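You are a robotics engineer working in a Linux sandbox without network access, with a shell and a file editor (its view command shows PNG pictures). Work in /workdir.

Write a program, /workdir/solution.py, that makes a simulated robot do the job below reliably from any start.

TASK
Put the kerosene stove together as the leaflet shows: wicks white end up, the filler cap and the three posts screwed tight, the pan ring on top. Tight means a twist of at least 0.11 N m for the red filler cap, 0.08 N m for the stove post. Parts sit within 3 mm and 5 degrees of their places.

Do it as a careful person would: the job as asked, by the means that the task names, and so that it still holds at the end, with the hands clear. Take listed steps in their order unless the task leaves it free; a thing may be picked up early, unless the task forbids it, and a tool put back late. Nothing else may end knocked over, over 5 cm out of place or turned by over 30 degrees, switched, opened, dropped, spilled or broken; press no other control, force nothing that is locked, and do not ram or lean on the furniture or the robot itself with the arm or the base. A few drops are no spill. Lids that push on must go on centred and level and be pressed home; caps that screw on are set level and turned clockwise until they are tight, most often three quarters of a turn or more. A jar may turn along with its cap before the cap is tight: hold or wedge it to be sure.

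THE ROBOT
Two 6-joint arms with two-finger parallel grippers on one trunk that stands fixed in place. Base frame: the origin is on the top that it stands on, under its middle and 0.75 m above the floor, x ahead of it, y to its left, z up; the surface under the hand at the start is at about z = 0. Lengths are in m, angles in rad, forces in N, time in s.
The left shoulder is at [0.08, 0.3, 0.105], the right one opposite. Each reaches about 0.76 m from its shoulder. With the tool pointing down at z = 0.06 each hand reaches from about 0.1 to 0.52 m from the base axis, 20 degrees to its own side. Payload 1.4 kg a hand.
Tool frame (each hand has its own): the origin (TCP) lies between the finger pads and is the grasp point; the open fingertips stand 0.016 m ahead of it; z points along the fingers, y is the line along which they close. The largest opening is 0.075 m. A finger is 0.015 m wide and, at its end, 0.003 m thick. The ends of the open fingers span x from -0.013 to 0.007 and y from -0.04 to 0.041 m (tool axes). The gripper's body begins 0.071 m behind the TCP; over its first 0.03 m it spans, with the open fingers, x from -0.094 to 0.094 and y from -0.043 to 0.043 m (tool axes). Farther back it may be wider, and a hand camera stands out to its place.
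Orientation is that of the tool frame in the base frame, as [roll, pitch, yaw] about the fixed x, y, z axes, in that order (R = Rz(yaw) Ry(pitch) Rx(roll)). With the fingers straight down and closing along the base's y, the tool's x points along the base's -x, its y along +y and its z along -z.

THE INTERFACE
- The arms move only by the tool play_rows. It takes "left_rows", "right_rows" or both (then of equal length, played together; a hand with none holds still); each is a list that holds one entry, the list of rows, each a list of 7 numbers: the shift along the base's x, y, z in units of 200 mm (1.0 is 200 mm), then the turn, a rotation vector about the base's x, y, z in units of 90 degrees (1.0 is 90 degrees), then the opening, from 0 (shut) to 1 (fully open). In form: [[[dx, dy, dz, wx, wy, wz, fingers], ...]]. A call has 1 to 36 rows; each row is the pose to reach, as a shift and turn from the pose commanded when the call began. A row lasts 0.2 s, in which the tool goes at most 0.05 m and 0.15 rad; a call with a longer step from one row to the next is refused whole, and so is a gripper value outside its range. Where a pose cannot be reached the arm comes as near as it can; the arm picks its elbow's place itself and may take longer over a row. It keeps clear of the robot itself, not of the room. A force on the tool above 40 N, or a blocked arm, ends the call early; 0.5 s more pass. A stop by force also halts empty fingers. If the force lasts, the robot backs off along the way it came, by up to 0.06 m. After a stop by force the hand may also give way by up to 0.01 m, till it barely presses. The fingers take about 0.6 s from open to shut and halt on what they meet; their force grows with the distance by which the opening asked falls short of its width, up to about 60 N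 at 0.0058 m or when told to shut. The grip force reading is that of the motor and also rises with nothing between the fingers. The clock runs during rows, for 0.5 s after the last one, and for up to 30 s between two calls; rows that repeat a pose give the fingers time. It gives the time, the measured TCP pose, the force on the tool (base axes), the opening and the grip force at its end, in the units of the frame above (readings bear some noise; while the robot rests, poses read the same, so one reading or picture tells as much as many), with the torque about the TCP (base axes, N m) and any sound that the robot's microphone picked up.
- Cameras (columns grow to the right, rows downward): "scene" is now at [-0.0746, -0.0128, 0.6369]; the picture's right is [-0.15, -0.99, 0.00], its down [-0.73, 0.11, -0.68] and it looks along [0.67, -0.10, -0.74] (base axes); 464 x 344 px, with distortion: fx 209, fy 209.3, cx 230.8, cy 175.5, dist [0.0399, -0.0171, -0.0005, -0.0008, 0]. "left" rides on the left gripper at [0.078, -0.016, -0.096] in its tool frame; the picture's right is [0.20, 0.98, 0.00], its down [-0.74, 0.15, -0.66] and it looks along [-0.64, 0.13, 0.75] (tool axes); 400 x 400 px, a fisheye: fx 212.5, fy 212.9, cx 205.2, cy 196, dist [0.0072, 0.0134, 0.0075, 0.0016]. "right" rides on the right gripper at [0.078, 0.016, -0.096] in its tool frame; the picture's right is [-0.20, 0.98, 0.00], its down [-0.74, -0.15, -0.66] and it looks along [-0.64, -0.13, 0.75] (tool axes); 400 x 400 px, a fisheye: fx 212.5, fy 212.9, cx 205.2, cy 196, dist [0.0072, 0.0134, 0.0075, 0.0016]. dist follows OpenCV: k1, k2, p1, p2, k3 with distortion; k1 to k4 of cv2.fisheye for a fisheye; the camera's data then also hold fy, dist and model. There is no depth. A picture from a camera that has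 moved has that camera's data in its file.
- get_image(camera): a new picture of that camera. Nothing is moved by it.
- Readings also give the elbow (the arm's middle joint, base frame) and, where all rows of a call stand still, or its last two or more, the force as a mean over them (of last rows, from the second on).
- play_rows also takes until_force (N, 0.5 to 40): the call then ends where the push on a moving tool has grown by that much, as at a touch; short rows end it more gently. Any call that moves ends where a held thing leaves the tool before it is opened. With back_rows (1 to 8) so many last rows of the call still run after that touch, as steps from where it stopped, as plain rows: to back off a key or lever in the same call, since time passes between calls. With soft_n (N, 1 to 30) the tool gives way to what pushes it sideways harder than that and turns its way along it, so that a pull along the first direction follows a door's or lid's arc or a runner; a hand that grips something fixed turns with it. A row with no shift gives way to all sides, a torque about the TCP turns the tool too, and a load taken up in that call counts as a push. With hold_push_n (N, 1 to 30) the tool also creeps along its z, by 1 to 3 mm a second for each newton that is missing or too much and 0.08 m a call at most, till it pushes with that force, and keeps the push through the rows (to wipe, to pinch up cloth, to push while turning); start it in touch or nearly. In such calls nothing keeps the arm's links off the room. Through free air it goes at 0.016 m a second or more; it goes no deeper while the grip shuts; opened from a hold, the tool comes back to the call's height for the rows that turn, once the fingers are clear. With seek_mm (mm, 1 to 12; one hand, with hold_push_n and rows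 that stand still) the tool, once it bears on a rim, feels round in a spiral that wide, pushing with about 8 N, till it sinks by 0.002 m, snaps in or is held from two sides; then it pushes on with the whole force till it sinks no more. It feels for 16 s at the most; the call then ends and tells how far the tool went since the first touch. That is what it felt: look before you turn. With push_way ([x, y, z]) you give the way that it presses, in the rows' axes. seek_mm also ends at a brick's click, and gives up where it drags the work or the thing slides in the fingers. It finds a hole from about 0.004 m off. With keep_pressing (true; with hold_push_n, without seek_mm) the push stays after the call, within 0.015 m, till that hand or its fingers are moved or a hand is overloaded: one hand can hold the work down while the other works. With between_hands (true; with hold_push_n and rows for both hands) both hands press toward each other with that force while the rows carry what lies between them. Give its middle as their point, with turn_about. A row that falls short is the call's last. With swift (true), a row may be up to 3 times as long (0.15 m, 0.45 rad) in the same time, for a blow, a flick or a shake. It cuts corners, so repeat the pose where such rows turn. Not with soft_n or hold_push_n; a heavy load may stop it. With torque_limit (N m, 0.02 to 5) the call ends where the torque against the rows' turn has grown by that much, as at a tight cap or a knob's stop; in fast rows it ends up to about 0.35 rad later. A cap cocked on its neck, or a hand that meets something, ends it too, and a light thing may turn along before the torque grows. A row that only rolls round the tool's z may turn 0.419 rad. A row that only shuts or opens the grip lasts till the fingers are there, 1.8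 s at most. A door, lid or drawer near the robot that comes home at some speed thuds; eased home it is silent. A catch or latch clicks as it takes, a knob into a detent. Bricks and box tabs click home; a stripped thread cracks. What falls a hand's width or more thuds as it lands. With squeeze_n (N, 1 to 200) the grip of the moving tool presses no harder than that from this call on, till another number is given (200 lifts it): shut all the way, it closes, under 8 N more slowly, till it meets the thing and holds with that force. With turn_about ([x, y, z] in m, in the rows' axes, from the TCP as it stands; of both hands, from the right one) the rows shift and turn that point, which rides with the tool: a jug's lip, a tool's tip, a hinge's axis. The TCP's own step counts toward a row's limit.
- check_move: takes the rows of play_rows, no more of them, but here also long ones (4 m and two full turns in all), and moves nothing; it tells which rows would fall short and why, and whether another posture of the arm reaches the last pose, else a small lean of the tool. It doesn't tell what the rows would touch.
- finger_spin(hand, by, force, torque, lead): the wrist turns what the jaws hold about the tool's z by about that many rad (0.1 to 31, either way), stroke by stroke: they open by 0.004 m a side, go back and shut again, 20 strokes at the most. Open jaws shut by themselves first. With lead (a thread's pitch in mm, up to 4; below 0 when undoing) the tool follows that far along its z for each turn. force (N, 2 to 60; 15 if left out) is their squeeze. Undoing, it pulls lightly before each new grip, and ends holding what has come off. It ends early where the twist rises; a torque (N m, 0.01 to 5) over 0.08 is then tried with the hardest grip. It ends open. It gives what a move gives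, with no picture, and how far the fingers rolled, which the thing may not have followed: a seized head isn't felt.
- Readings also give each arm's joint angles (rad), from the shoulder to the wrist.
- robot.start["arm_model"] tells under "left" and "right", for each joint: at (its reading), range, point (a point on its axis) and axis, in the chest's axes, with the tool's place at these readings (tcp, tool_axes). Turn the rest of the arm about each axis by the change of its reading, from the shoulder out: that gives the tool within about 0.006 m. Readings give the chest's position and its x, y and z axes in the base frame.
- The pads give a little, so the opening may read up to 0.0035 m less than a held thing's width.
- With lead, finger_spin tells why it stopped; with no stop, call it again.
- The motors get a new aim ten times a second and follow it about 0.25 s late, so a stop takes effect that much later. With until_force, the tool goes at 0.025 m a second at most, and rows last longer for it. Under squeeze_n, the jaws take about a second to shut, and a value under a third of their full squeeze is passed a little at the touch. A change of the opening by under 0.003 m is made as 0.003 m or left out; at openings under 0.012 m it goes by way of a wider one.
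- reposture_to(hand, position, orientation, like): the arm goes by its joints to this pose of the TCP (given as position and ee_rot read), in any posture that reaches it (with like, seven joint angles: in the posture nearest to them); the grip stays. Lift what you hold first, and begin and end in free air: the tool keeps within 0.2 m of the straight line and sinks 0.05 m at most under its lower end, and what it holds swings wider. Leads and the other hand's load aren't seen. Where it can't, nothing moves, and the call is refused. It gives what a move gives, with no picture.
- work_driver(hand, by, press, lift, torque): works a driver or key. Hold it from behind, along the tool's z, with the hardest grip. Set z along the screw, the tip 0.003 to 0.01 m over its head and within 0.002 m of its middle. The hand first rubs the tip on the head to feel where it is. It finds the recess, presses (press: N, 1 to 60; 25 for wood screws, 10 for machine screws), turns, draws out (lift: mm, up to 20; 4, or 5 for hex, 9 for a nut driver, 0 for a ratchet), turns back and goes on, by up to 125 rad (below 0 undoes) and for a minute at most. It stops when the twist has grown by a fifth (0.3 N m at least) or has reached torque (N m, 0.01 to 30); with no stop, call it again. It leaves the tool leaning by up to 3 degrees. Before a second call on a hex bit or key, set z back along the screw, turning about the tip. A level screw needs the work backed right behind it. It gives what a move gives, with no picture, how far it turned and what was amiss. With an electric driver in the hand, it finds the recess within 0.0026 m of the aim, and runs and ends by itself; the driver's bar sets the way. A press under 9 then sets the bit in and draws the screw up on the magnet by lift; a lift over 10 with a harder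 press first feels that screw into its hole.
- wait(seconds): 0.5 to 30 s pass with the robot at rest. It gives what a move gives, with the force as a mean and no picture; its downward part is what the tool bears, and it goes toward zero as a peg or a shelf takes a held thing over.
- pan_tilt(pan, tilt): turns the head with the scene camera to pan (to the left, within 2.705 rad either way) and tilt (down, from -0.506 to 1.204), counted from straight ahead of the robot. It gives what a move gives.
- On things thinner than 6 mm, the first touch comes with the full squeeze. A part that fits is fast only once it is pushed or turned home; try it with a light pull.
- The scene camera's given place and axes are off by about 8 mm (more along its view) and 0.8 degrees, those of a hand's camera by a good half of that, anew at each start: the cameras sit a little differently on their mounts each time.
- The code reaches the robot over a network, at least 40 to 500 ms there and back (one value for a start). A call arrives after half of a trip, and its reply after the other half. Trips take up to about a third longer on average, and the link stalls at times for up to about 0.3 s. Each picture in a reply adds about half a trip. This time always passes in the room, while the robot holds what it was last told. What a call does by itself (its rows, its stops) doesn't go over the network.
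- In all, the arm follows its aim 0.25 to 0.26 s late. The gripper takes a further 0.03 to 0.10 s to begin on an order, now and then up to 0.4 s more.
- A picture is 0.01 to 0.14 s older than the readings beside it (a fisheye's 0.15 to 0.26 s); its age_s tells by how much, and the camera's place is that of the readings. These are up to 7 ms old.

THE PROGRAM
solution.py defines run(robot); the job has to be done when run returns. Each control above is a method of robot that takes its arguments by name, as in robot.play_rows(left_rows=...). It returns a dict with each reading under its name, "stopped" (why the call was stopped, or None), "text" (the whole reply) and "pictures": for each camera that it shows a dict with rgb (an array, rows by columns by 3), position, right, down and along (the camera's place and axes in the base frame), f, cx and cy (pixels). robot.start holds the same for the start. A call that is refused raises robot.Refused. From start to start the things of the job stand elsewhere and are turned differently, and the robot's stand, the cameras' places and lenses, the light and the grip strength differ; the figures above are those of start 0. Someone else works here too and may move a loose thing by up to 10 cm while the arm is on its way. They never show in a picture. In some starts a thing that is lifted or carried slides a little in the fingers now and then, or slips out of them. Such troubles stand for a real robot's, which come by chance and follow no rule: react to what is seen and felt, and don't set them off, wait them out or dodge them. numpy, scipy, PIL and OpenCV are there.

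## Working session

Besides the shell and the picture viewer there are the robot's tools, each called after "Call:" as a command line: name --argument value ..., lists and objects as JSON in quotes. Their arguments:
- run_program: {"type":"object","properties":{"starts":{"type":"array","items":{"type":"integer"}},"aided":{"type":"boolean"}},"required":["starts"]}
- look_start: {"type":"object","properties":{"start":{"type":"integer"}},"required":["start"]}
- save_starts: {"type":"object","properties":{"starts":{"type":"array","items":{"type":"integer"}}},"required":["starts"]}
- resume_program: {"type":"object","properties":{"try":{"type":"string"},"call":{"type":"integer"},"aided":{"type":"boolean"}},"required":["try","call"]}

Start 0 reads:
time_s: 0.0
left_position: [0.397, 0.2942, 0.113]
left_ee_rot: [-3.131, -0.012, -3.136]
left_ft_force: [0.0, 0.5, -0.7]
left_moment: [-0.02, -0.02, 0.0]
left_finger_gap: 0.075
left_grasp_force: 0.1
left_joint angles: [0.01, 0.436, 0.0, 1.34, 1.375, 1.56, 0.016]
left_elbow: [0.1921, 0.2991, 0.344]
right_position: [0.3983, -0.2938, 0.1214]
right_ee_rot: [3.126, -0.019, 3.133]
right_ft_force: [-0.5, -0.2, -0.8]
right_moment: [-0.03, 0.04, -0.02]
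right_finger_gap: 0.075
right_grasp_force: 0.1
right_joint angles: [0.009, 0.452, 0.0, 1.288, 1.421, 1.555, 0.017]
right_elbow: [0.195, -0.2991, 0.343]
chest position: [0.0, 0.0001, 0.1052]
chest axes: [[1.0, 0.0, 0.0], [0.0, 1.0, 0.0], [0.0, 0.0, 1.0]]
head pan, tilt: [-0.148, 0.827]
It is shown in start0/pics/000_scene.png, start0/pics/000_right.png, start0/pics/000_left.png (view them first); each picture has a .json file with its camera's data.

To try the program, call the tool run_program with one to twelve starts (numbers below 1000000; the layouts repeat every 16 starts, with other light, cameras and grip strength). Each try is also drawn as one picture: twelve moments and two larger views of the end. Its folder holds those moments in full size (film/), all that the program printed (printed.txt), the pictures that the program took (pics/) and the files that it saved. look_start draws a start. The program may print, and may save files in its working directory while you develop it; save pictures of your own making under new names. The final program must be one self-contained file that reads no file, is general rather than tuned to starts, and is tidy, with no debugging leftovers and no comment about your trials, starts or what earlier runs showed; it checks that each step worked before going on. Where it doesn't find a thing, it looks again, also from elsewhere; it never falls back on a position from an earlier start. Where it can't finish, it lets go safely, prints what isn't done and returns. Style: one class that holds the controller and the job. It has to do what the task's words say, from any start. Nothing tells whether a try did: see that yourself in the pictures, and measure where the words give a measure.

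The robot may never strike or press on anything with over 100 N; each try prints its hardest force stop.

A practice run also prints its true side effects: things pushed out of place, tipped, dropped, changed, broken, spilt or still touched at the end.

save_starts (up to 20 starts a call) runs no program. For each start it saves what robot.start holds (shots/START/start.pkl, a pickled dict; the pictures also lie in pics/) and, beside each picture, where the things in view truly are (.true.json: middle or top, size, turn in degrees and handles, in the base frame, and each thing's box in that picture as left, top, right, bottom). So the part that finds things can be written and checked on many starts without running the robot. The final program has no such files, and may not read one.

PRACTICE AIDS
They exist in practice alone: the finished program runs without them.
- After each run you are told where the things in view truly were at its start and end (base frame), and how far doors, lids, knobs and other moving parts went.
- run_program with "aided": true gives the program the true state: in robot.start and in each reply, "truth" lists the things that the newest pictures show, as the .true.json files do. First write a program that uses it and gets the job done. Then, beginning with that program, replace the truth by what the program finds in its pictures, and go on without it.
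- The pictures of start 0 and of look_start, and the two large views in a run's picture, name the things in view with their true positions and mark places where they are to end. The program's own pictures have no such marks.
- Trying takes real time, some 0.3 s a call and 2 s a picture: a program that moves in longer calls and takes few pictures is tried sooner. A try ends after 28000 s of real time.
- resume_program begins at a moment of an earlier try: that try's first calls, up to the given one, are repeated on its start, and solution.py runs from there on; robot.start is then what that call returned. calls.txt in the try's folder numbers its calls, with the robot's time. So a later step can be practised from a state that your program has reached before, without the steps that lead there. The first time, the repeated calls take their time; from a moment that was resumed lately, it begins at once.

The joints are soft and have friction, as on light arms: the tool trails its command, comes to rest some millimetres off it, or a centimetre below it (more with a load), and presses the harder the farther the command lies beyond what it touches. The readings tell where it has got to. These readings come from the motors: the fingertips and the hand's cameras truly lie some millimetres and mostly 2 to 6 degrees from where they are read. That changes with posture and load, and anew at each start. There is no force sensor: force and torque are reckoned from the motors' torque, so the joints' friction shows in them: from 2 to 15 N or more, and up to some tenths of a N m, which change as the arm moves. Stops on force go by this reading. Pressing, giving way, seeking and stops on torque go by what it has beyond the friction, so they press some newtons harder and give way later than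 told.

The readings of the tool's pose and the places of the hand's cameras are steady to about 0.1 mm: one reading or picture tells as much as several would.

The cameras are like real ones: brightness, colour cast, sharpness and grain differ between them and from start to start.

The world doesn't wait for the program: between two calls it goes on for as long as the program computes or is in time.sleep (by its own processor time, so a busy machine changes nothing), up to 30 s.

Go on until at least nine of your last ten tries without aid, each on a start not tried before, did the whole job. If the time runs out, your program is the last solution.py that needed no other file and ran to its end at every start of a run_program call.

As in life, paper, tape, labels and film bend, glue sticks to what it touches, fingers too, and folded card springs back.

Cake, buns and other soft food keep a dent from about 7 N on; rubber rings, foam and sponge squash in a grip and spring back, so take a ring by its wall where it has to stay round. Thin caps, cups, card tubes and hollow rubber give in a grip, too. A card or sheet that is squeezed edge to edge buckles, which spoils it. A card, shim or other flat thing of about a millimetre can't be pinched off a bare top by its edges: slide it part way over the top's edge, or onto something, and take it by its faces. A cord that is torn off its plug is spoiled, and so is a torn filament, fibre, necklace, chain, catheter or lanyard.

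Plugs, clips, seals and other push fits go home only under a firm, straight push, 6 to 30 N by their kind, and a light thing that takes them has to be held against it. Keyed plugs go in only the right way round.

```bash
cd /workdir; ls -laR . | head -50; cat start0/pics/*.json; nproc; free -g; python3 -c "import numpy, scipy, cv2, PIL; print(numpy.__version__, scipy.__version__, cv2.__version__, PIL.__version__)"; python3 --version
```

```text
.:
total 16
drwxr-xr-x  4 agent agent 4096 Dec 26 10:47 .
drwxr-xr-x 22 root  root  4096 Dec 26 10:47 ..
drwxr-xr-x  2 agent agent 4096 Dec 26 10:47 pics
drwxr-xr-x  3 agent agent 4096 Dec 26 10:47 start0

./pics:
total 8
drwxr-xr-x 2 agent agent 4096 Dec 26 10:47 .
drwxr-xr-x 4 agent agent 4096 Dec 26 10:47 ..

./start0:
total 12
drwxr-xr-x 3 agent agent 4096 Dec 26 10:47 .
drwxr-xr-x 4 agent agent 4096 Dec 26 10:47 ..
drwxr-xr-x 2 agent agent 4096 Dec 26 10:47 pics

./start0/pics:
total 788
drwxr-xr-x 2 agent agent   4096 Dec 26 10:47 .
drwxr-xr-x 3 agent agent   4096 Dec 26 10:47 ..
-rw-r--r-- 1 agent agent    271 Jan  1  1970 000_left.json
-rw-r--r-- 1 agent agent 245718 Jan  1  1970 000_left.png
-rw-r--r-- 1 agent agent    272 Jan  1  1970 000_right.json
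-rw-r--r-- 1 agent agent 249256 Jan  1  1970 000_right.png
-rw-r--r-- 1 agent agent    279 Jan  1  1970 000_scene.json
-rw-r--r-- 1 agent agent 286957 Jan  1  1970 000_scene.png
{"position": [0.3187, 0.2776, 0.2103], "right": [-0.2066, 0.9784, -0.0072], "down": [0.7447, 0.162, 0.6476], "along": [0.6348, 0.1285, -0.762], "f": 212.5, "cx": 205.2, "cy": 196.0, "fy": 212.9, "dist": [0.0072, 0.0134, 0.0075, 0.0016], "model": "fisheye", "age_s": 0.23}{"position": [0.3216, -0.2787, 0.22], "right": [0.2126, 0.977, 0.0119], "down": [0.7481, -0.1706, 0.6412], "along": [0.6286, -0.1275, -0.7672], "f": 212.5, "cx": 205.2, "cy": 196.0, "fy": 212.9, "dist": [0.0072, 0.0134, 0.0075, 0.0016], "model": "fisheye", "age_s": 0.232}{"position": [-0.0746, -0.0128, 0.6369], "right": [-0.1477, -0.989, 0.0], "down": [-0.7284, 0.1088, -0.6764], "along": [0.669, -0.0999, -0.7365], "f": 209.0, "cx": 230.8, "cy": 175.5, "fy": 209.3, "dist": [0.0399, -0.0171, -0.0005, -0.0008, 0], "model": "radial", "age_s": 0.055}2
               total        used        free      shared  buff/cache   available
Mem:               3           0           3           0           0           3
Swap:              0           0           0
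2.3.5 1.16.1 4.12.0 12.3.0
Python 3.13.15
```

View /workdir/start0/pics/000_scene.png

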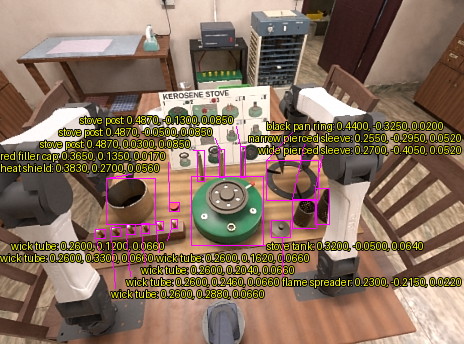

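View /workdir/start0/pics/000_right.png

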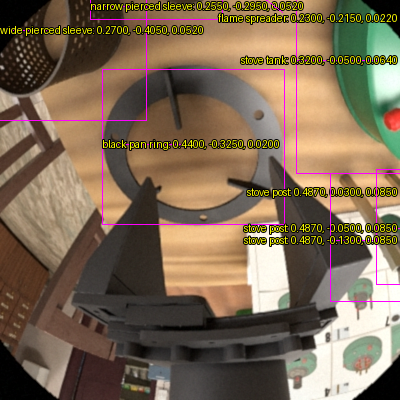

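View /workdir/start0/pics/000_left.png

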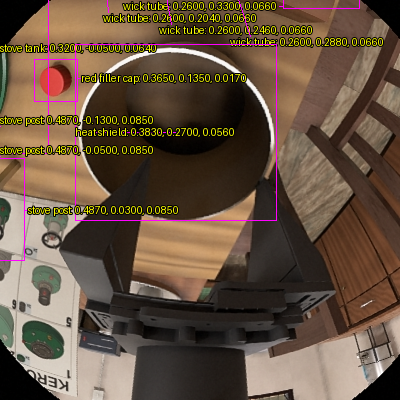

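Call:
save_starts --starts '[0,1,2,3,4,5,6,7,8,9,10,11,12,13,14,15]'

```text
shots/0: start.pkl, pics/000_scene.true.json, pics/000_right.true.json, pics/000_left.true.json
shots/1: start.pkl, pics/000_scene.true.json, pics/000_right.true.json, pics/000_left.true.json
shots/2: start.pkl, pics/000_scene.true.json, pics/000_right.true.json, pics/000_left.true.json
shots/3: start.pkl, pics/000_scene.true.json, pics/000_right.true.json, pics/000_left.true.json
shots/4: start.pkl, pics/000_scene.true.json, pics/000_right.true.json, pics/000_left.true.json
shots/5: start.pkl, pics/000_scene.true.json, pics/000_right.true.json, pics/000_left.true.json
shots/6: start.pkl, pics/000_scene.true.json, pics/000_right.true.json, pics/000_left.true.json
shots/7: start.pkl, pics/000_scene.true.json, pics/000_right.true.json, pics/000_left.true.json
shots/8: start.pkl, pics/000_scene.true.json, pics/000_right.true.json, pics/000_left.true.json
shots/9: start.pkl, pics/000_scene.true.json, pics/000_right.true.json, pics/000_left.true.json
shots/10: start.pkl, pics/000_scene.true.json, pics/000_right.true.json, pics/000_left.true.json
shots/11: start.pkl, pics/000_scene.true.json, pics/000_right.true.json, pics/000_left.true.json
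shots/12: start.pkl, pics/000_scene.true.json, pics/000_right.true.json, pics/000_left.true.json
shots/13: start.pkl, pics/000_scene.true.json, pics/000_right.true.json, pics/000_left.true.json
shots/14: start.pkl, pics/000_scene.true.json, pics/000_right.true.json, pics/000_left.true.json
shots/15: start.pkl, pics/000_scene.true.json, pics/000_right.true.json, pics/000_left.true.json
```

```bash
cd /workdir; ls -R shots/0; python3 - <<'E'
import json,pickle
t=json.load(open('shots/0/pics/000_scene.true.json'))
print(type(t))
for k in (t if isinstance(t,list) else t.items()): print(k)
s=pickle.load(open('shots/0/start.pkl','rb'))
for k,v in s.items():
    if k=='pictures':
        for c,p in v.items(): print(c,{a:(b if a!='rgb' else b.shape) for a,b in p.items()})
    else: print(k,repr(v)[:3000])
E
```

```text
shots/0:
pics
start.pkl

shots/0/pics:
000_left.json
000_left.png
000_left.true.json
000_right.json
000_right.png
000_right.true.json
000_scene.json
000_scene.png
000_scene.true.json
<class 'dict'>
('time_s', 0.0)
('things', [{'name': 'stove tank', 'centre': [0.32, -0.05, 0.064], 'size': [0.236, 0.236, 0.109], 'yaw': -90.0, 'tilt': 0, 'foot_top_z': [0.009, 0.118], 'box': [191, 176, 263, 245]}, {'name': 'wick tube', 'centre': [0.26, 0.12, 0.066], 'size': [0.01, 0.01, 0.06], 'yaw': -90.0, 'tilt': 0, 'foot_top_z': [0.036, 0.096], 'box': [171, 219, 177, 228]}, {'name': 'wick tube', 'centre': [0.26, 0.162, 0.066], 'size': [0.01, 0.01, 0.06], 'yaw': -90.0, 'tilt': 0, 'foot_top_z': [0.036, 0.096], 'box': [156, 221, 163, 230]}, {'name': 'wick tube', 'centre': [0.26, 0.33, 0.066], 'size': [0.01, 0.01, 0.06], 'yaw': -90.0, 'tilt': 0, 'foot_top_z': [0.036, 0.096], 'box': [95, 229, 105, 238]}, {'name': 'wick tube', 'centre': [0.26, 0.204, 0.066], 'size': [0.01, 0.01, 0.06],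 'yaw': -90.0, 'tilt': 0, 'foot_top_z': [0.036, 0.096], 'box': [141, 223, 149, 233]}, {'name': 'wick tube', 'centre': [0.26, 0.246, 0.066], 'size': [0.01, 0.01, 0.06], 'yaw': -90.0, 'tilt': 0, 'foot_top_z': [0.036, 0.096], 'box': [126, 224, 135, 234]}, {'name': 'wide pierced sleeve', 'centre': [0.27, -0.405, 0.052], 'size': [0.099, 0.099, 0.085], 'yaw': 0.0, 'tilt': 0, 'foot_top_z': [0.009, 0.094], 'box': [315, 188, 329, 224]}, {'name': 'wick tube', 'centre': [0.26, 0.288, 0.066], 'size': [0.01, 0.01, 0.06], 'yaw': -90.0, 'tilt': 0, 'foot_top_z': [0.036, 0.096], 'box': [111, 227, 120, 236]}, {'name': 'narrow pierced sleeve', 'centre': [0.255, -0.295, 0.052], 'size': [0.057, 0.057, 0.085], 'yaw': 0.0, 'tilt': 0, 'foot_top_z': [0.009, 0.094], 'box': [292, 199, 316, 228]}, {'name': 'black pan ring', 'centre': [0.44, -0.325, 0.02], 'size': [0.208, 0.208, 0.022], 'yaw': -90.0, 'tilt': 0, 'foot_top_z': [0.009, 0.031], 'box': [266, 160, 318, 200]}, {'name': 'heat shield', 'centre': [0.383, 0.27, 0.056], 'size': [0.124, 0.124, 0.094], 'yaw': 2.0, 'tilt': 0, 'foot_top_z': [0.009, 0.103], 'box': [106, 178, 155, 224]}, {'name': 'flame spreader', 'centre': [0.23, -0.215, 0.022], 'size': [0.062, 0.062, 0.025], 'yaw': 0.0, 'tilt': 0, 'foot_top_z': [0.009, 0.034], 'box': [271, 220, 290, 237]}, {'name': 'red filler cap', 'centre': [0.365, 0.135, 0.017], 'size': [0.03, 0.03, 0.016], 'yaw': 0.0, 'tilt': 0, 'foot_top_z': [0.009, 0.025], 'box': [169, 202, 179, 211]}, {'name': 'stove post', 'centre': [0.487, 0.03, 0.085], 'size': [0.015, 0.017, 0.152], 'yaw': -90.0, 'tilt': 0, 'foot_top_z': [0.009, 0.161], 'box': [197, 150, 204, 181]}, {'name': 'stove post', 'centre': [0.487, -0.05, 0.085], 'size': [0.015, 0.017, 0.152], 'yaw': -90.0, 'tilt': 0, 'foot_top_z': [0.009, 0.161], 'box': [219, 149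, 224, 177]}, {'name': 'stove post', 'centre': [0.487, -0.13, 0.085], 'size': [0.015, 0.017, 0.152], 'yaw': -90.0, 'tilt': 0, 'foot_top_z': [0.009, 0.161], 'box': [240, 146, 245, 177]}])
stopped None
text 'time_s: 0.0\nleft_position: [0.397, 0.2942, 0.113]\nleft_ee_rot: [-3.131, -0.012, -3.136]\nleft_ft_force: [0.0, 0.5, -0.7]\nleft_moment: [-0.02, -0.02, 0.0]\nleft_finger_gap: 0.075\nleft_grasp_force: 0.1\nleft_joint angles: [0.01, 0.436, 0.0, 1.34, 1.375, 1.56, 0.016]\nleft_elbow: [0.1921, 0.2991, 0.344]\nright_position: [0.3983, -0.2938, 0.1214]\nright_ee_rot: [3.126, -0.019, 3.133]\nright_ft_force: [-0.5, -0.2, -0.8]\nright_moment: [-0.03, 0.04, -0.02]\nright_finger_gap: 0.075\nright_grasp_force: 0.1\nright_joint angles: [0.009, 0.452, 0.0, 1.288, 1.421, 1.555, 0.017]\nright_elbow: [0.195, -0.2991, 0.343]\nchest position: [0.0, 0.0001, 0.1052]\nchest axes: [[1.0, 0.0, 0.0], [0.0, 1.0, 0.0], [0.0, 0.0, 1.0]]\nhead pan, tilt: [-0.148, 0.827]'
time_s 0.0
left_position [0.397, 0.2942, 0.113]
left_ee_rot [-3.131, -0.012, -3.136]
left_ft_force [0.0, 0.5, -0.7]
left_moment [-0.02, -0.02, 0.0]
left_finger_gap 0.075
left_grasp_force 0.1
left_joint angles [0.01, 0.436, 0.0, 1.34, 1.375, 1.56, 0.016]
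left_elbow [0.1921, 0.2991, 0.344]
right_position [0.3983, -0.2938, 0.1214]
right_ee_rot [3.126, -0.019, 3.133]
right_ft_force [-0.5, -0.2, -0.8]
right_moment [-0.03, 0.04, -0.02]
right_finger_gap 0.075
right_grasp_force 0.1
right_joint angles [0.009, 0.452, 0.0, 1.288, 1.421, 1.555, 0.017]
right_elbow [0.195, -0.2991, 0.343]
chest position [0.0, 0.0001, 0.1052]
chest axes [[1.0, 0.0, 0.0], [0.0, 1.0, 0.0], [0.0, 0.0, 1.0]]
head pan, tilt [-0.148, 0.827]
scene {'position': array([-0.0746, -0.0128,  0.6369]), 'right': array([-0.1477, -0.989 ,  0.    ]), 'down': array([-0.7284,  0.1088, -0.6764]), 'along': array([ 0.669 , -0.0999, -0.7365]), 'f': 209.0, 'cx': 230.8, 'cy': 175.5, 'fy': 209.3, 'dist': array([ 0.0399, -0.0171, -0.0005, -0.0008,  0.    ]), 'model': 'radial', 'age_s': 0.055, 'rgb': (344, 464, 3)}
right {'position': array([ 0.3216, -0.2787,  0.22  ]), 'right': array([0.2126, 0.977 , 0.0119]), 'down': array([ 0.7481, -0.1706,  0.6412]), 'along': array([ 0.6286, -0.1275, -0.7672]), 'f': 212.5, 'cx': 205.2, 'cy': 196.0, 'fy': 212.9, 'dist': array([0.0072, 0.0134, 0.0075, 0.0016]), 'model': 'fisheye', 'age_s': 0.232, 'rgb': (400, 400, 3)}
left {'position': array([0.3187, 0.2776, 0.2103]), 'right': array([-0.2066,  0.9784, -0.0072]), 'down': array([0.7447, 0.162 , 0.6476]), 'along': array([ 0.6348,  0.1285, -0.762 ]), 'f': 212.5, 'cx': 205.2, 'cy': 196.0, 'fy': 212.9, 'dist': array([0.0072, 0.0134, 0.0075, 0.0016]), 'model': 'fisheye', 'age_s': 0.23, 'rgb': (400, 400, 3)}
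arm_model {'left': {'at': [0.01065, 0.43633, 0.0, 1.34076, 1.37602, 1.56015, 0.01518], 'range': [[-2.58309, 3.01942], [-1.53589, 2.05949], [0.0, 0.0], [0.03491, 3.05433], [-1.53589, 1.53589], [0.03491, 3.10669], [-2.05949, 2.05949]], 'point': [[0.06, 0.3, -0.0409], [0.08, 0.2998, 0.0], [0.08, 0.2998, 0.0], [0.1916, 0.2986, 0.2393], [0.4436, 0.2959, 0.2479], [0.4823, 0.2955, 0.1734], [0.4424, 0.2955, 0.1386]], 'axis': [[0.0, 0.0, -1.0], [0.0107, 0.9999, 0.0], [0.0, 0.0, 0.0], [0.0107, 0.9999, 0.0], [0.0107, 0.9999, 0.0], [0.9999, -0.0107, -0.0115], [0.0116, 0.0104, 0.9999]], 'slides': [False, False, False, False, False, False, False], 'tcp': [0.3969, 0.294, 0.0081], 'tool_axes': [[-0.9999, -0.0045, 0.0116], [-0.0046, 0.9999, -0.0104], [-0.0116, -0.0104, -0.9999]]}, 'right': {'at': [0.00855, 0.45152, 0.0, 1.2877, 1.42087, 1.55561, 0.0171], 'range': [[-2.58309, 3.01942], [-1.53589, 2.05949], [0.0, 0.0], [0.03491, 3.05433], [-1.53589, 1.53589], [0.03491, 3.10669], [-2.05949, 2.05949]], 'point': [[0.06, -0.3, -0.0409], [0.08, -0.2998, 0.0], [0.08, -0.2998, 0.0], [0.1952, -0.2988, 0.2376], [0.4468, -0.2967, 0.2556], [0.4849, -0.2964, 0.1809], [0.4448, -0.2962, 0.1464]], 'axis': [[0.0, 0.0, 1.0], [-0.0085, 1.0, 0.0], [0.0, 0.0, 0.0], [-0.0085, 1.0, 0.0], [-0.0085, 1.0, 0.0], [-0.9998, -0.0085, 0.0185], [-0.0186, 0.0151, -0.9997]], 'slides': [False, False, False, False, False, False, False], 'tcp': [0.3983, -0.2938, 0.0162], 'tool_axes': [[-0.9998, 0.0086, 0.0187], [0.0089, 0.9999, 0.0149], [-0.0186, 0.0151, -0.9997]]}}
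```

```bash
cd /workdir; mkdir -p tmp; python3 - <<'E'
from PIL import Image
im=Image.open('shots/0/pics/000_scene.png').crop((80,80,360,280)).resize((1400,1000),Image.LANCZOS); im.save('tmp/a.png')
E
```

```text
(no output)
```

View /workdir/tmp/a.png

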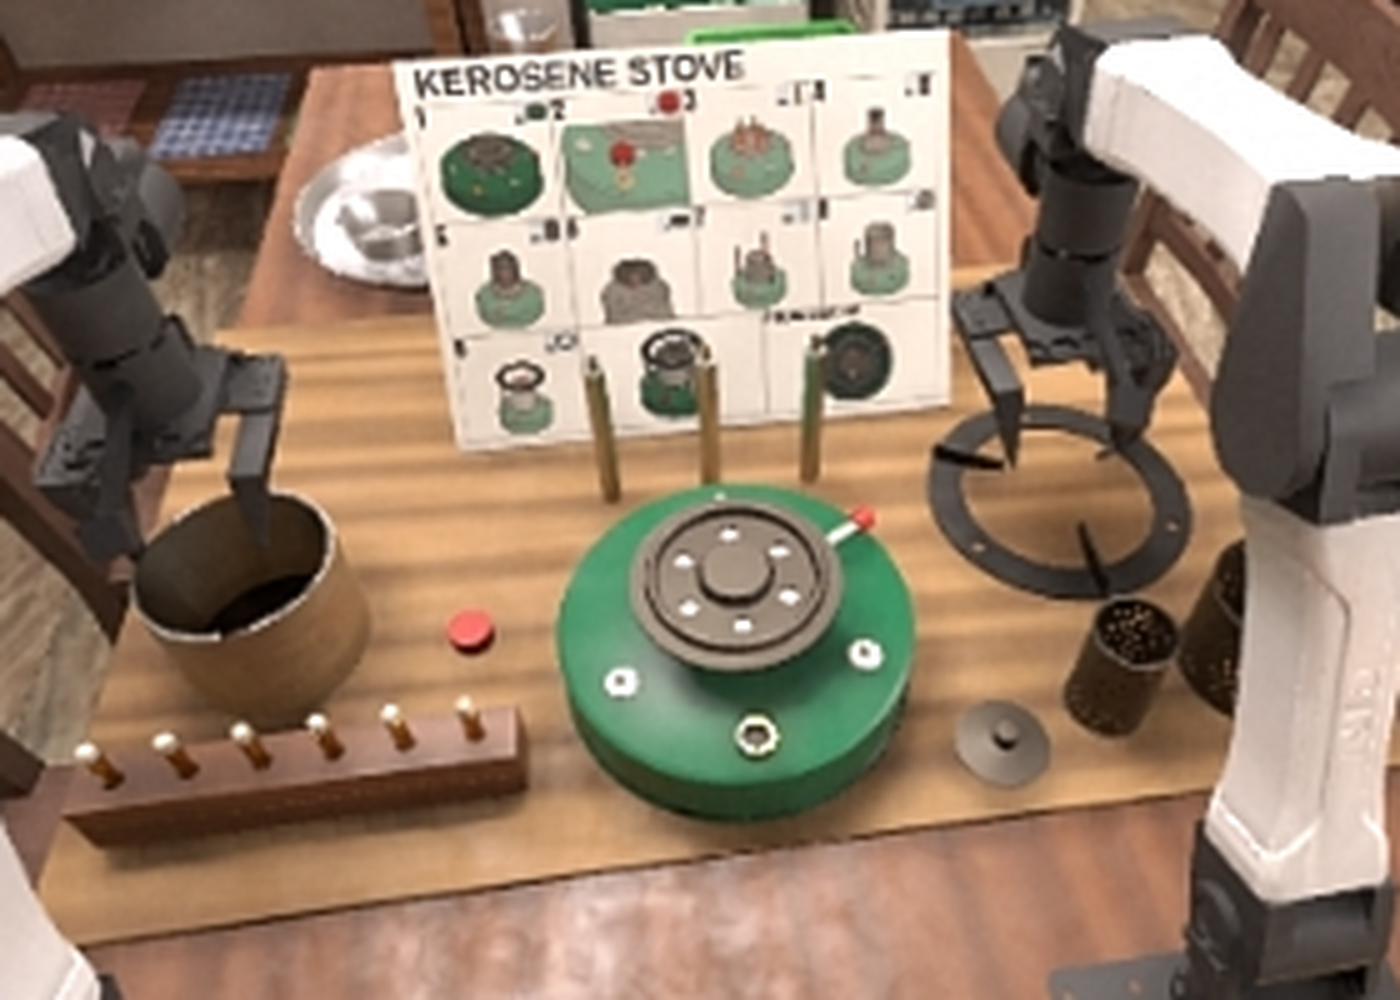

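```bash
cd /workdir; python3 - <<'E'
import json,pickle
from PIL import Image
import numpy as np
W=Image.new('RGB',(4*464,4*344))
for i in range(16):
    W.paste(Image.open(f'shots/{i}/pics/000_scene.png'),((i%4)*464,(i//4)*344))
    T={}
    for c in ['scene','left','right']:
        for t in json.load(open(f'shots/{i}/pics/000_{c}.true.json'))['things']:
            T[(t['name'],tuple(t['centre']))]=t
    s=pickle.load(open(f'shots/{i}/start.pkl','rb'))
    print('---',i,s['head pan, tilt'],s['left_position'],s['right_position'], s['pictures']['scene']['position'], s['pictures']['scene']['f'], s['pictures']['left']['f'])
    names=sorted(set(k[0] for k in T))
    for n in names:
        L=[T[k] for k in sorted(T) if k[0]==n]
        print('  ',n[:12],L[0]['size'],L[0]['foot_top_z'],[(t['centre'][0],t['centre'][1],int(t['yaw']))+((t['tilt'],) if t['tilt'] else ()) for t in (L if len(L)<4 else [L[0],L[-1]])],len(L))
W.save('tmp/a.png')
E
```

```text
--- 0 [-0.148, 0.827] [0.397, 0.2942, 0.113] [0.3983, -0.2938, 0.1214] [-0.0746 -0.0128  0.6369] 209.0 212.5
   black pan ri [0.208, 0.208, 0.022] [0.009, 0.031] [(0.44, -0.325, -90)] 1
   flame spread [0.062, 0.062, 0.025] [0.009, 0.034] [(0.23, -0.215, 0)] 1
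   heat shield [0.124, 0.124, 0.094] [0.009, 0.103] [(0.383, 0.27, 2)] 1
   narrow pierc [0.057, 0.057, 0.085] [0.009, 0.094] [(0.255, -0.295, 0)] 1
   red filler c [0.03, 0.03, 0.016] [0.009, 0.025] [(0.365, 0.135, 0)] 1
   stove post [0.015, 0.017, 0.152] [0.009, 0.161] [(0.487, -0.13, -90), (0.487, -0.05, -90), (0.487, 0.03, -90)] 3
   stove tank [0.236, 0.236, 0.109] [0.009, 0.118] [(0.32, -0.05, -90)] 1
   wick tube [0.01, 0.01, 0.06] [0.036, 0.096] [(0.26, 0.12, -90), (0.26, 0.33, -90)] 6
   wide pierced [0.099, 0.099, 0.085] [0.009, 0.094] [(0.27, -0.405, 0)] 1
--- 1 [0.003, 0.965] [0.3977, 0.2937, 0.1244] [0.3983, -0.2939, 0.1214] [-8.230e-02  2.000e-04  6.257e-01] 190.4 212.5
   black pan ri [0.208, 0.208, 0.022] [0.009, 0.031] [(0.44, -0.275, -90)] 1
   flame spread [0.062, 0.062, 0.025] [0.009, 0.034] [(0.23, -0.165, 0)] 1
   heat shield [0.124, 0.124, 0.094] [0.009, 0.103] [(0.385, 0.32, 0)] 1
   narrow pierc [0.057, 0.057, 0.085] [0.009, 0.094] [(0.255, -0.245, 0)] 1
   red filler c [0.03, 0.03, 0.016] [0.009, 0.025] [(0.365, 0.185, 0)] 1
   stove post [0.015, 0.017, 0.152] [0.009, 0.161] [(0.487, -0.08, -90), (0.487, 0.0, -90), (0.487, 0.08, -90)] 3
   stove tank [0.236, 0.236, 0.109] [0.009, 0.118] [(0.32, 0.0, -90)] 1
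   wick tube [0.01, 0.01, 0.06] [0.036, 0.096] [(0.26, 0.17, -90), (0.26, 0.38, -90)] 6
   wide pierced [0.099, 0.099, 0.085] [0.009, 0.094] [(0.27, -0.355, 0)] 1
--- 2 [-0.023, 0.911] [0.3988, 0.2934, 0.1241] [0.3967, -0.2936, 0.1271] [-0.0787 -0.002   0.6298] 203.2 212.5
   black pan ri [0.208, 0.208, 0.022] [0.009, 0.031] [(0.44, -0.275, -90)] 1
   flame spread [0.062, 0.062, 0.025] [0.009, 0.034] [(0.23, -0.165, 0)] 1
   heat shield [0.124, 0.124, 0.094] [0.009, 0.103] [(0.385, 0.32, 0)] 1
   narrow pierc [0.057, 0.057, 0.085] [0.009, 0.094] [(0.255, -0.245, 0)] 1
   red filler c [0.03, 0.03, 0.016] [0.009, 0.025] [(0.365, 0.185, 0)] 1
   stove post [0.015, 0.017, 0.152] [0.009, 0.161] [(0.487, -0.08, -90), (0.487, 0.0, -90), (0.487, 0.08, -90)] 3
   stove tank [0.236, 0.236, 0.109] [0.009, 0.118] [(0.32, 0.0, -90)] 1
   wick tube [0.01, 0.01, 0.06] [0.036, 0.096] [(0.26, 0.17, -90), (0.26, 0.38, -90)] 6
   wide pierced [0.099, 0.099, 0.085] [0.009, 0.094] [(0.27, -0.355, 0)] 1
--- 3 [-0.037, 0.915] [0.3981, 0.2929, 0.1175] [0.3982, -0.2941, 0.1242] [-0.0789 -0.003   0.6298] 235.2 212.5
   black pan ri [0.208, 0.208, 0.022] [0.009, 0.031] [(0.44, -0.275, -90)] 1
   flame spread [0.062, 0.062, 0.025] [0.009, 0.034] [(0.23, -0.165, 0)] 1
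   heat shield [0.124, 0.124, 0.094] [0.009, 0.103] [(0.385, 0.32, 0)] 1
   narrow pierc [0.057, 0.057, 0.085] [0.009, 0.094] [(0.255, -0.245, 0)] 1
   red filler c [0.03, 0.03, 0.016] [0.009, 0.025] [(0.365, 0.185, 0)] 1
   stove post [0.015, 0.017, 0.152] [0.009, 0.161] [(0.487, -0.08, -90), (0.487, 0.0, -90), (0.487, 0.08, -90)] 3
   stove tank [0.236, 0.236, 0.109] [0.009, 0.118] [(0.32, 0.0, -90)] 1
   wick tube [0.01, 0.01, 0.06] [0.036, 0.096] [(0.26, 0.17, -90), (0.26, 0.38, -90)] 6
   wide pierced [0.099, 0.099, 0.085] [0.009, 0.094] [(0.27, -0.355, 0)] 1
--- 4 [-0.101, 0.92] [0.398, 0.2941, 0.1128] [0.3983, -0.2927, 0.1206] [-0.0797 -0.0082  0.6292] 224.1 212.5
   black pan ri [0.208, 0.208, 0.022] [0.009, 0.031] [(0.44, -0.325, -90)] 1
   flame spread [0.062, 0.062, 0.025] [0.009, 0.034] [(0.23, -0.215, 0)] 1
   heat shield [0.124, 0.124, 0.094] [0.009, 0.103] [(0.381, 0.269, 4)] 1
   narrow pierc [0.057, 0.057, 0.085] [0.009, 0.094] [(0.255, -0.295, 0)] 1
   red filler c [0.03, 0.03, 0.016] [0.009, 0.025] [(0.365, 0.135, 0)] 1
   stove post [0.015, 0.017, 0.152] [0.009, 0.161] [(0.487, -0.13, -90), (0.487, -0.05, -90), (0.487, 0.03, -90)] 3
   stove tank [0.236, 0.236, 0.109] [0.009, 0.118] [(0.32, -0.05, -90)] 1
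   wick tube [0.01, 0.01, 0.06] [0.036, 0.096] [(0.26, 0.12, -90), (0.26, 0.33, -90)] 6
   wide pierced [0.099, 0.099, 0.085] [0.009, 0.094] [(0.27, -0.405, 0)] 1
--- 5 [-0.087, 0.749] [0.3979, 0.2935, 0.1172] [0.3985, -0.2936, 0.1217] [-0.0697 -0.0079  0.644 ] 182.5 212.5
   black pan ri [0.208, 0.208, 0.022] [0.009, 0.031] [(0.44, -0.275, -90)] 1
   flame spread [0.062, 0.062, 0.025] [0.009, 0.034] [(0.23, -0.165, 0)] 1
   heat shield [0.124, 0.124, 0.094] [0.009, 0.103] [(0.385, 0.32, 0)] 1
   narrow pierc [0.057, 0.057, 0.085] [0.009, 0.094] [(0.255, -0.245, 0)] 1
   red filler c [0.03, 0.03, 0.016] [0.009, 0.025] [(0.365, 0.185, 0)] 1
   stove post [0.015, 0.017, 0.152] [0.009, 0.161] [(0.487, -0.08, -90), (0.487, 0.0, -90), (0.487, 0.08, -90)] 3
   stove tank [0.236, 0.236, 0.109] [0.009, 0.118] [(0.32, 0.0, -90)] 1
   wick tube [0.01, 0.01, 0.06] [0.036, 0.096] [(0.26, 0.17, -90), (0.26, 0.38, -90)] 6
   wide pierced [0.099, 0.099, 0.085] [0.009, 0.094] [(0.27, -0.355, 0)] 1
--- 6 [-0.028, 0.915] [0.3989, 0.293, 0.136] [0.3972, -0.2935, 0.1223] [-0.079  -0.0023  0.6296] 201.5 212.5
   black pan ri [0.208, 0.208, 0.022] [0.009, 0.031] [(0.44, -0.275, -90)] 1
   flame spread [0.062, 0.062, 0.025] [0.009, 0.034] [(0.23, -0.165, 0)] 1
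   heat shield [0.124, 0.124, 0.094] [0.009, 0.103] [(0.385, 0.32, 0)] 1
   narrow pierc [0.057, 0.057, 0.085] [0.009, 0.094] [(0.255, -0.245, 0)] 1
   red filler c [0.03, 0.03, 0.016] [0.009, 0.025] [(0.365, 0.185, 0)] 1
   stove post [0.015, 0.017, 0.152] [0.009, 0.161] [(0.487, -0.08, -90), (0.487, 0.0, -90), (0.487, 0.08, -90)] 3
   stove tank [0.236, 0.236, 0.109] [0.009, 0.118] [(0.32, 0.0, -90)] 1
   wick tube [0.01, 0.01, 0.06] [0.036, 0.096] [(0.26, 0.17, -90), (0.26, 0.38, -90)] 6
   wide pierced [0.099, 0.099, 0.085] [0.009, 0.094] [(0.27, -0.355, 0)] 1
--- 7 [-0.073, 0.976] [0.3976, 0.2938, 0.1239] [0.3985, -0.2933, 0.1212] [-0.0831 -0.0056  0.6248] 214.3 212.5
   black pan ri [0.208, 0.208, 0.022] [0.009, 0.031] [(0.44, -0.275, -90)] 1
   flame spread [0.062, 0.062, 0.025] [0.009, 0.034] [(0.23, -0.165, 0)] 1
   heat shield [0.124, 0.124, 0.094] [0.009, 0.103] [(0.385, 0.32, 0)] 1
   narrow pierc [0.057, 0.057, 0.085] [0.009, 0.094] [(0.255, -0.245, 0)] 1
   red filler c [0.03, 0.03, 0.016] [0.009, 0.025] [(0.365, 0.185, 0)] 1
   stove post [0.015, 0.017, 0.152] [0.009, 0.161] [(0.487, -0.08, -90), (0.487, 0.0, -90), (0.487, 0.08, -90)] 3
   stove tank [0.236, 0.236, 0.109] [0.009, 0.118] [(0.32, 0.0, -90)] 1
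   wick tube [0.01, 0.01, 0.06] [0.036, 0.096] [(0.26, 0.17, -90), (0.26, 0.38, -90)] 6
   wide pierced [0.099, 0.099, 0.085] [0.009, 0.094] [(0.27, -0.355, 0)] 1
--- 8 [-0.154, 0.806] [0.3972, 0.294, 0.1184] [0.3959, -0.2937, 0.1255] [-0.0735 -0.0134  0.6387] 212.6 212.5
   black pan ri [0.208, 0.208, 0.022] [0.009, 0.031] [(0.44, -0.325, -90)] 1
   flame spread [0.062, 0.062, 0.025] [0.009, 0.034] [(0.23, -0.215, 0)] 1
   heat shield [0.124, 0.124, 0.094] [0.009, 0.103] [(0.384, 0.27, 1)] 1
   narrow pierc [0.057, 0.057, 0.085] [0.009, 0.094] [(0.255, -0.295, 0)] 1
   red filler c [0.03, 0.03, 0.016] [0.009, 0.025] [(0.365, 0.135, 0)] 1
   stove post [0.015, 0.017, 0.152] [0.009, 0.161] [(0.487, -0.13, -90), (0.487, -0.05, -90), (0.487, 0.03, -90)] 3
   stove tank [0.236, 0.236, 0.109] [0.009, 0.118] [(0.32, -0.05, -90)] 1
   wick tube [0.01, 0.01, 0.06] [0.036, 0.096] [(0.26, 0.12, -90), (0.26, 0.33, -90)] 6
   wide pierced [0.099, 0.099, 0.085] [0.009, 0.094] [(0.27, -0.405, 0)] 1
--- 9 [0.03, 0.791] [0.3978, 0.2927, 0.1269] [0.3983, -0.294, 0.1214] [-0.0716  0.0026  0.6401] 200.8 212.5
   black pan ri [0.208, 0.208, 0.022] [0.009, 0.031] [(0.44, -0.275, -90)] 1
   flame spread [0.062, 0.062, 0.025] [0.009, 0.034] [(0.23, -0.165, 0)] 1
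   heat shield [0.124, 0.124, 0.094] [0.009, 0.103] [(0.385, 0.32, 0)] 1
   narrow pierc [0.057, 0.057, 0.085] [0.009, 0.094] [(0.255, -0.245, 0)] 1
   red filler c [0.03, 0.03, 0.016] [0.009, 0.025] [(0.365, 0.185, 0)] 1
   stove post [0.015, 0.017, 0.152] [0.009, 0.161] [(0.487, -0.08, -90), (0.487, 0.0, -90), (0.487, 0.08, -90)] 3
   stove tank [0.236, 0.236, 0.109] [0.009, 0.118] [(0.32, 0.0, -90)] 1
   wick tube [0.01, 0.01, 0.06] [0.036, 0.096] [(0.26, 0.17, -90), (0.26, 0.38, -90)] 6
   wide pierced [0.099, 0.099, 0.085] [0.009, 0.094] [(0.27, -0.355, 0)] 1
--- 10 [-0.005, 0.904] [0.398, 0.2928, 0.1243] [0.3974, -0.2939, 0.1214] [-7.820e-02 -4.000e-04  6.306e-01] 182.2 212.5
   black pan ri [0.208, 0.208, 0.022] [0.009, 0.031] [(0.44, -0.275, -90)] 1
   flame spread [0.062, 0.062, 0.025] [0.009, 0.034] [(0.23, -0.165, 0)] 1
   heat shield [0.124, 0.124, 0.094] [0.009, 0.103] [(0.385, 0.32, 0)] 1
   narrow pierc [0.057, 0.057, 0.085] [0.009, 0.094] [(0.255, -0.245, 0)] 1
   red filler c [0.03, 0.03, 0.016] [0.009, 0.025] [(0.365, 0.185, 0)] 1
   stove post [0.015, 0.017, 0.152] [0.009, 0.161] [(0.487, -0.08, -90), (0.487, 0.0, -90), (0.487, 0.08, -90)] 3
   stove tank [0.236, 0.236, 0.109] [0.009, 0.118] [(0.32, 0.0, -90)] 1
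   wick tube [0.01, 0.01, 0.06] [0.036, 0.096] [(0.26, 0.17, -90), (0.26, 0.38, -90)] 6
   wide pierced [0.099, 0.099, 0.085] [0.009, 0.094] [(0.27, -0.355, 0)] 1
--- 11 [0.012, 0.918] [0.3879, 0.2201, 0.113] [0.3984, -0.2939, 0.1215] [-0.0791  0.001   0.6294] 217.2 212.5
   black pan ri [0.208, 0.208, 0.022] [0.009, 0.031] [(0.39, -0.275, -90)] 1
   flame spread [0.062, 0.062, 0.025] [0.009, 0.034] [(0.18, -0.165, 0)] 1
   heat shield [0.124, 0.124, 0.094] [0.009, 0.103] [(0.335, 0.32, 0)] 1
   kerosene sto [0.87, 0.56, 0.058] [0.0, 0.058] [(0.415, 0.0, -90)] 1
   narrow pierc [0.057, 0.057, 0.085] [0.009, 0.094] [(0.205, -0.245, 0)] 1
   red filler c [0.03, 0.03, 0.016] [0.009, 0.025] [(0.315, 0.185, 0)] 1
   stove post [0.015, 0.017, 0.152] [0.009, 0.161] [(0.437, -0.08, -90), (0.437, 0.0, -90), (0.437, 0.08, -90)] 3
   stove tank [0.236, 0.236, 0.109] [0.009, 0.118] [(0.27, 0.0, -90)] 1
   wick tube [0.01, 0.01, 0.06] [0.036, 0.096] [(0.21, 0.17, -90), (0.21, 0.338, -90)] 5
   wide pierced [0.099, 0.099, 0.085] [0.009, 0.094] [(0.22, -0.355, 0)] 1
--- 12 [0.012, 0.848] [0.398, 0.2936, 0.1202] [0.3973, -0.2933, 0.1214] [-0.0748  0.001   0.6351] 179.9 212.5
   black pan ri [0.208, 0.208, 0.022] [0.009, 0.031] [(0.44, -0.225, -90)] 1
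   flame spread [0.062, 0.062, 0.025] [0.009, 0.034] [(0.23, -0.115, 0)] 1
   heat shield [0.124, 0.124, 0.094] [0.009, 0.103] [(0.385, 0.37, 0)] 1
   narrow pierc [0.057, 0.057, 0.085] [0.009, 0.094] [(0.255, -0.195, 0)] 1
   red filler c [0.03, 0.03, 0.016] [0.009, 0.025] [(0.365, 0.235, 0)] 1
   stove post [0.015, 0.017, 0.152] [0.009, 0.161] [(0.487, -0.03, -90), (0.487, 0.05, -90), (0.487, 0.13, -90)] 3
   stove tank [0.236, 0.236, 0.109] [0.009, 0.118] [(0.32, 0.05, -90)] 1
   wick tube [0.01, 0.01, 0.06] [0.036, 0.096] [(0.26, 0.22, -90), (0.26, 0.43, -90)] 6
   wide pierced [0.099, 0.099, 0.085] [0.009, 0.094] [(0.27, -0.305, 0)] 1
--- 13 [-0.021, 0.916] [0.3971, 0.2935, 0.1438] [0.3986, -0.2941, 0.1214] [-0.079  -0.0017  0.6295] 238.0 212.5
   black pan ri [0.208, 0.208, 0.022] [0.009, 0.031] [(0.44, -0.275, -90)] 1
   flame spread [0.062, 0.062, 0.025] [0.009, 0.034] [(0.23, -0.165, 0)] 1
   heat shield [0.124, 0.124, 0.094] [0.009, 0.103] [(0.385, 0.32, 0)] 1
   narrow pierc [0.057, 0.057, 0.085] [0.009, 0.094] [(0.255, -0.245, 0)] 1
   red filler c [0.03, 0.03, 0.016] [0.009, 0.025] [(0.365, 0.185, 0)] 1
   stove post [0.015, 0.017, 0.152] [0.009, 0.161] [(0.487, -0.08, -90), (0.487, 0.0, -90), (0.487, 0.08, -90)] 3
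   stove tank [0.236, 0.236, 0.109] [0.009, 0.118] [(0.32, 0.0, -90)] 1
   wick tube [0.01, 0.01, 0.06] [0.036, 0.096] [(0.26, 0.17, -90), (0.26, 0.38, -90)] 6
   wide pierced [0.099, 0.099, 0.085] [0.009, 0.094] [(0.27, -0.355, 0)] 1
--- 14 [-0.03, 0.916] [0.3988, 0.2934, 0.1245] [0.3993, -0.2939, 0.1214] [-0.079  -0.0024  0.6296] 227.4 212.5
   black pan ri [0.208, 0.208, 0.022] [0.009, 0.031] [(0.44, -0.275, -90)] 1
   flame spread [0.062, 0.062, 0.025] [0.009, 0.034] [(0.23, -0.165, 0)] 1
   heat shield [0.124, 0.124, 0.094] [0.009, 0.103] [(0.385, 0.32, 0)] 1
   narrow pierc [0.057, 0.057, 0.085] [0.009, 0.094] [(0.255, -0.245, 0)] 1
   red filler c [0.03, 0.03, 0.016] [0.009, 0.025] [(0.365, 0.185, 0)] 1
   stove post [0.015, 0.017, 0.152] [0.009, 0.161] [(0.487, -0.08, -90), (0.487, 0.0, -90), (0.487, 0.08, -90)] 3
   stove tank [0.236, 0.236, 0.109] [0.009, 0.118] [(0.32, 0.0, -90)] 1
   wick tube [0.01, 0.01, 0.06] [0.036, 0.096] [(0.26, 0.17, -90), (0.26, 0.38, -90)] 6
   wide pierced [0.099, 0.099, 0.085] [0.009, 0.094] [(0.27, -0.355, 0)] 1
--- 15 [-0.03, 0.963] [0.4008, 0.294, 0.1155] [0.3981, -0.2934, 0.1222] [-0.0822 -0.0023  0.6258] 201.3 212.5
   black pan ri [0.208, 0.208, 0.022] [0.009, 0.031] [(0.39, -0.275, -90)] 1
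   flame spread [0.062, 0.062, 0.025] [0.009, 0.034] [(0.18, -0.165, 0)] 1
   heat shield [0.124, 0.124, 0.094] [0.009, 0.103] [(0.334, 0.32, 0)] 1
   kerosene sto [0.87, 0.56, 0.058] [0.0, 0.058] [(0.415, 0.0, -90)] 1
   narrow pierc [0.057, 0.057, 0.085] [0.009, 0.094] [(0.205, -0.245, 0)] 1
   red filler c [0.03, 0.03, 0.016] [0.009, 0.025] [(0.315, 0.185, 0)] 1
   stove post [0.015, 0.017, 0.152] [0.009, 0.161] [(0.437, -0.08, -90), (0.437, 0.0, -90), (0.437, 0.08, -90)] 3
   stove tank [0.236, 0.236, 0.109] [0.009, 0.118] [(0.27, 0.0, -90)] 1
   wick tube [0.01, 0.01, 0.06] [0.036, 0.096] [(0.21, 0.17, -90), (0.21, 0.338, -90)] 5
   wide pierced [0.099, 0.099, 0.085] [0.009, 0.094] [(0.22, -0.355, 0)] 1
```

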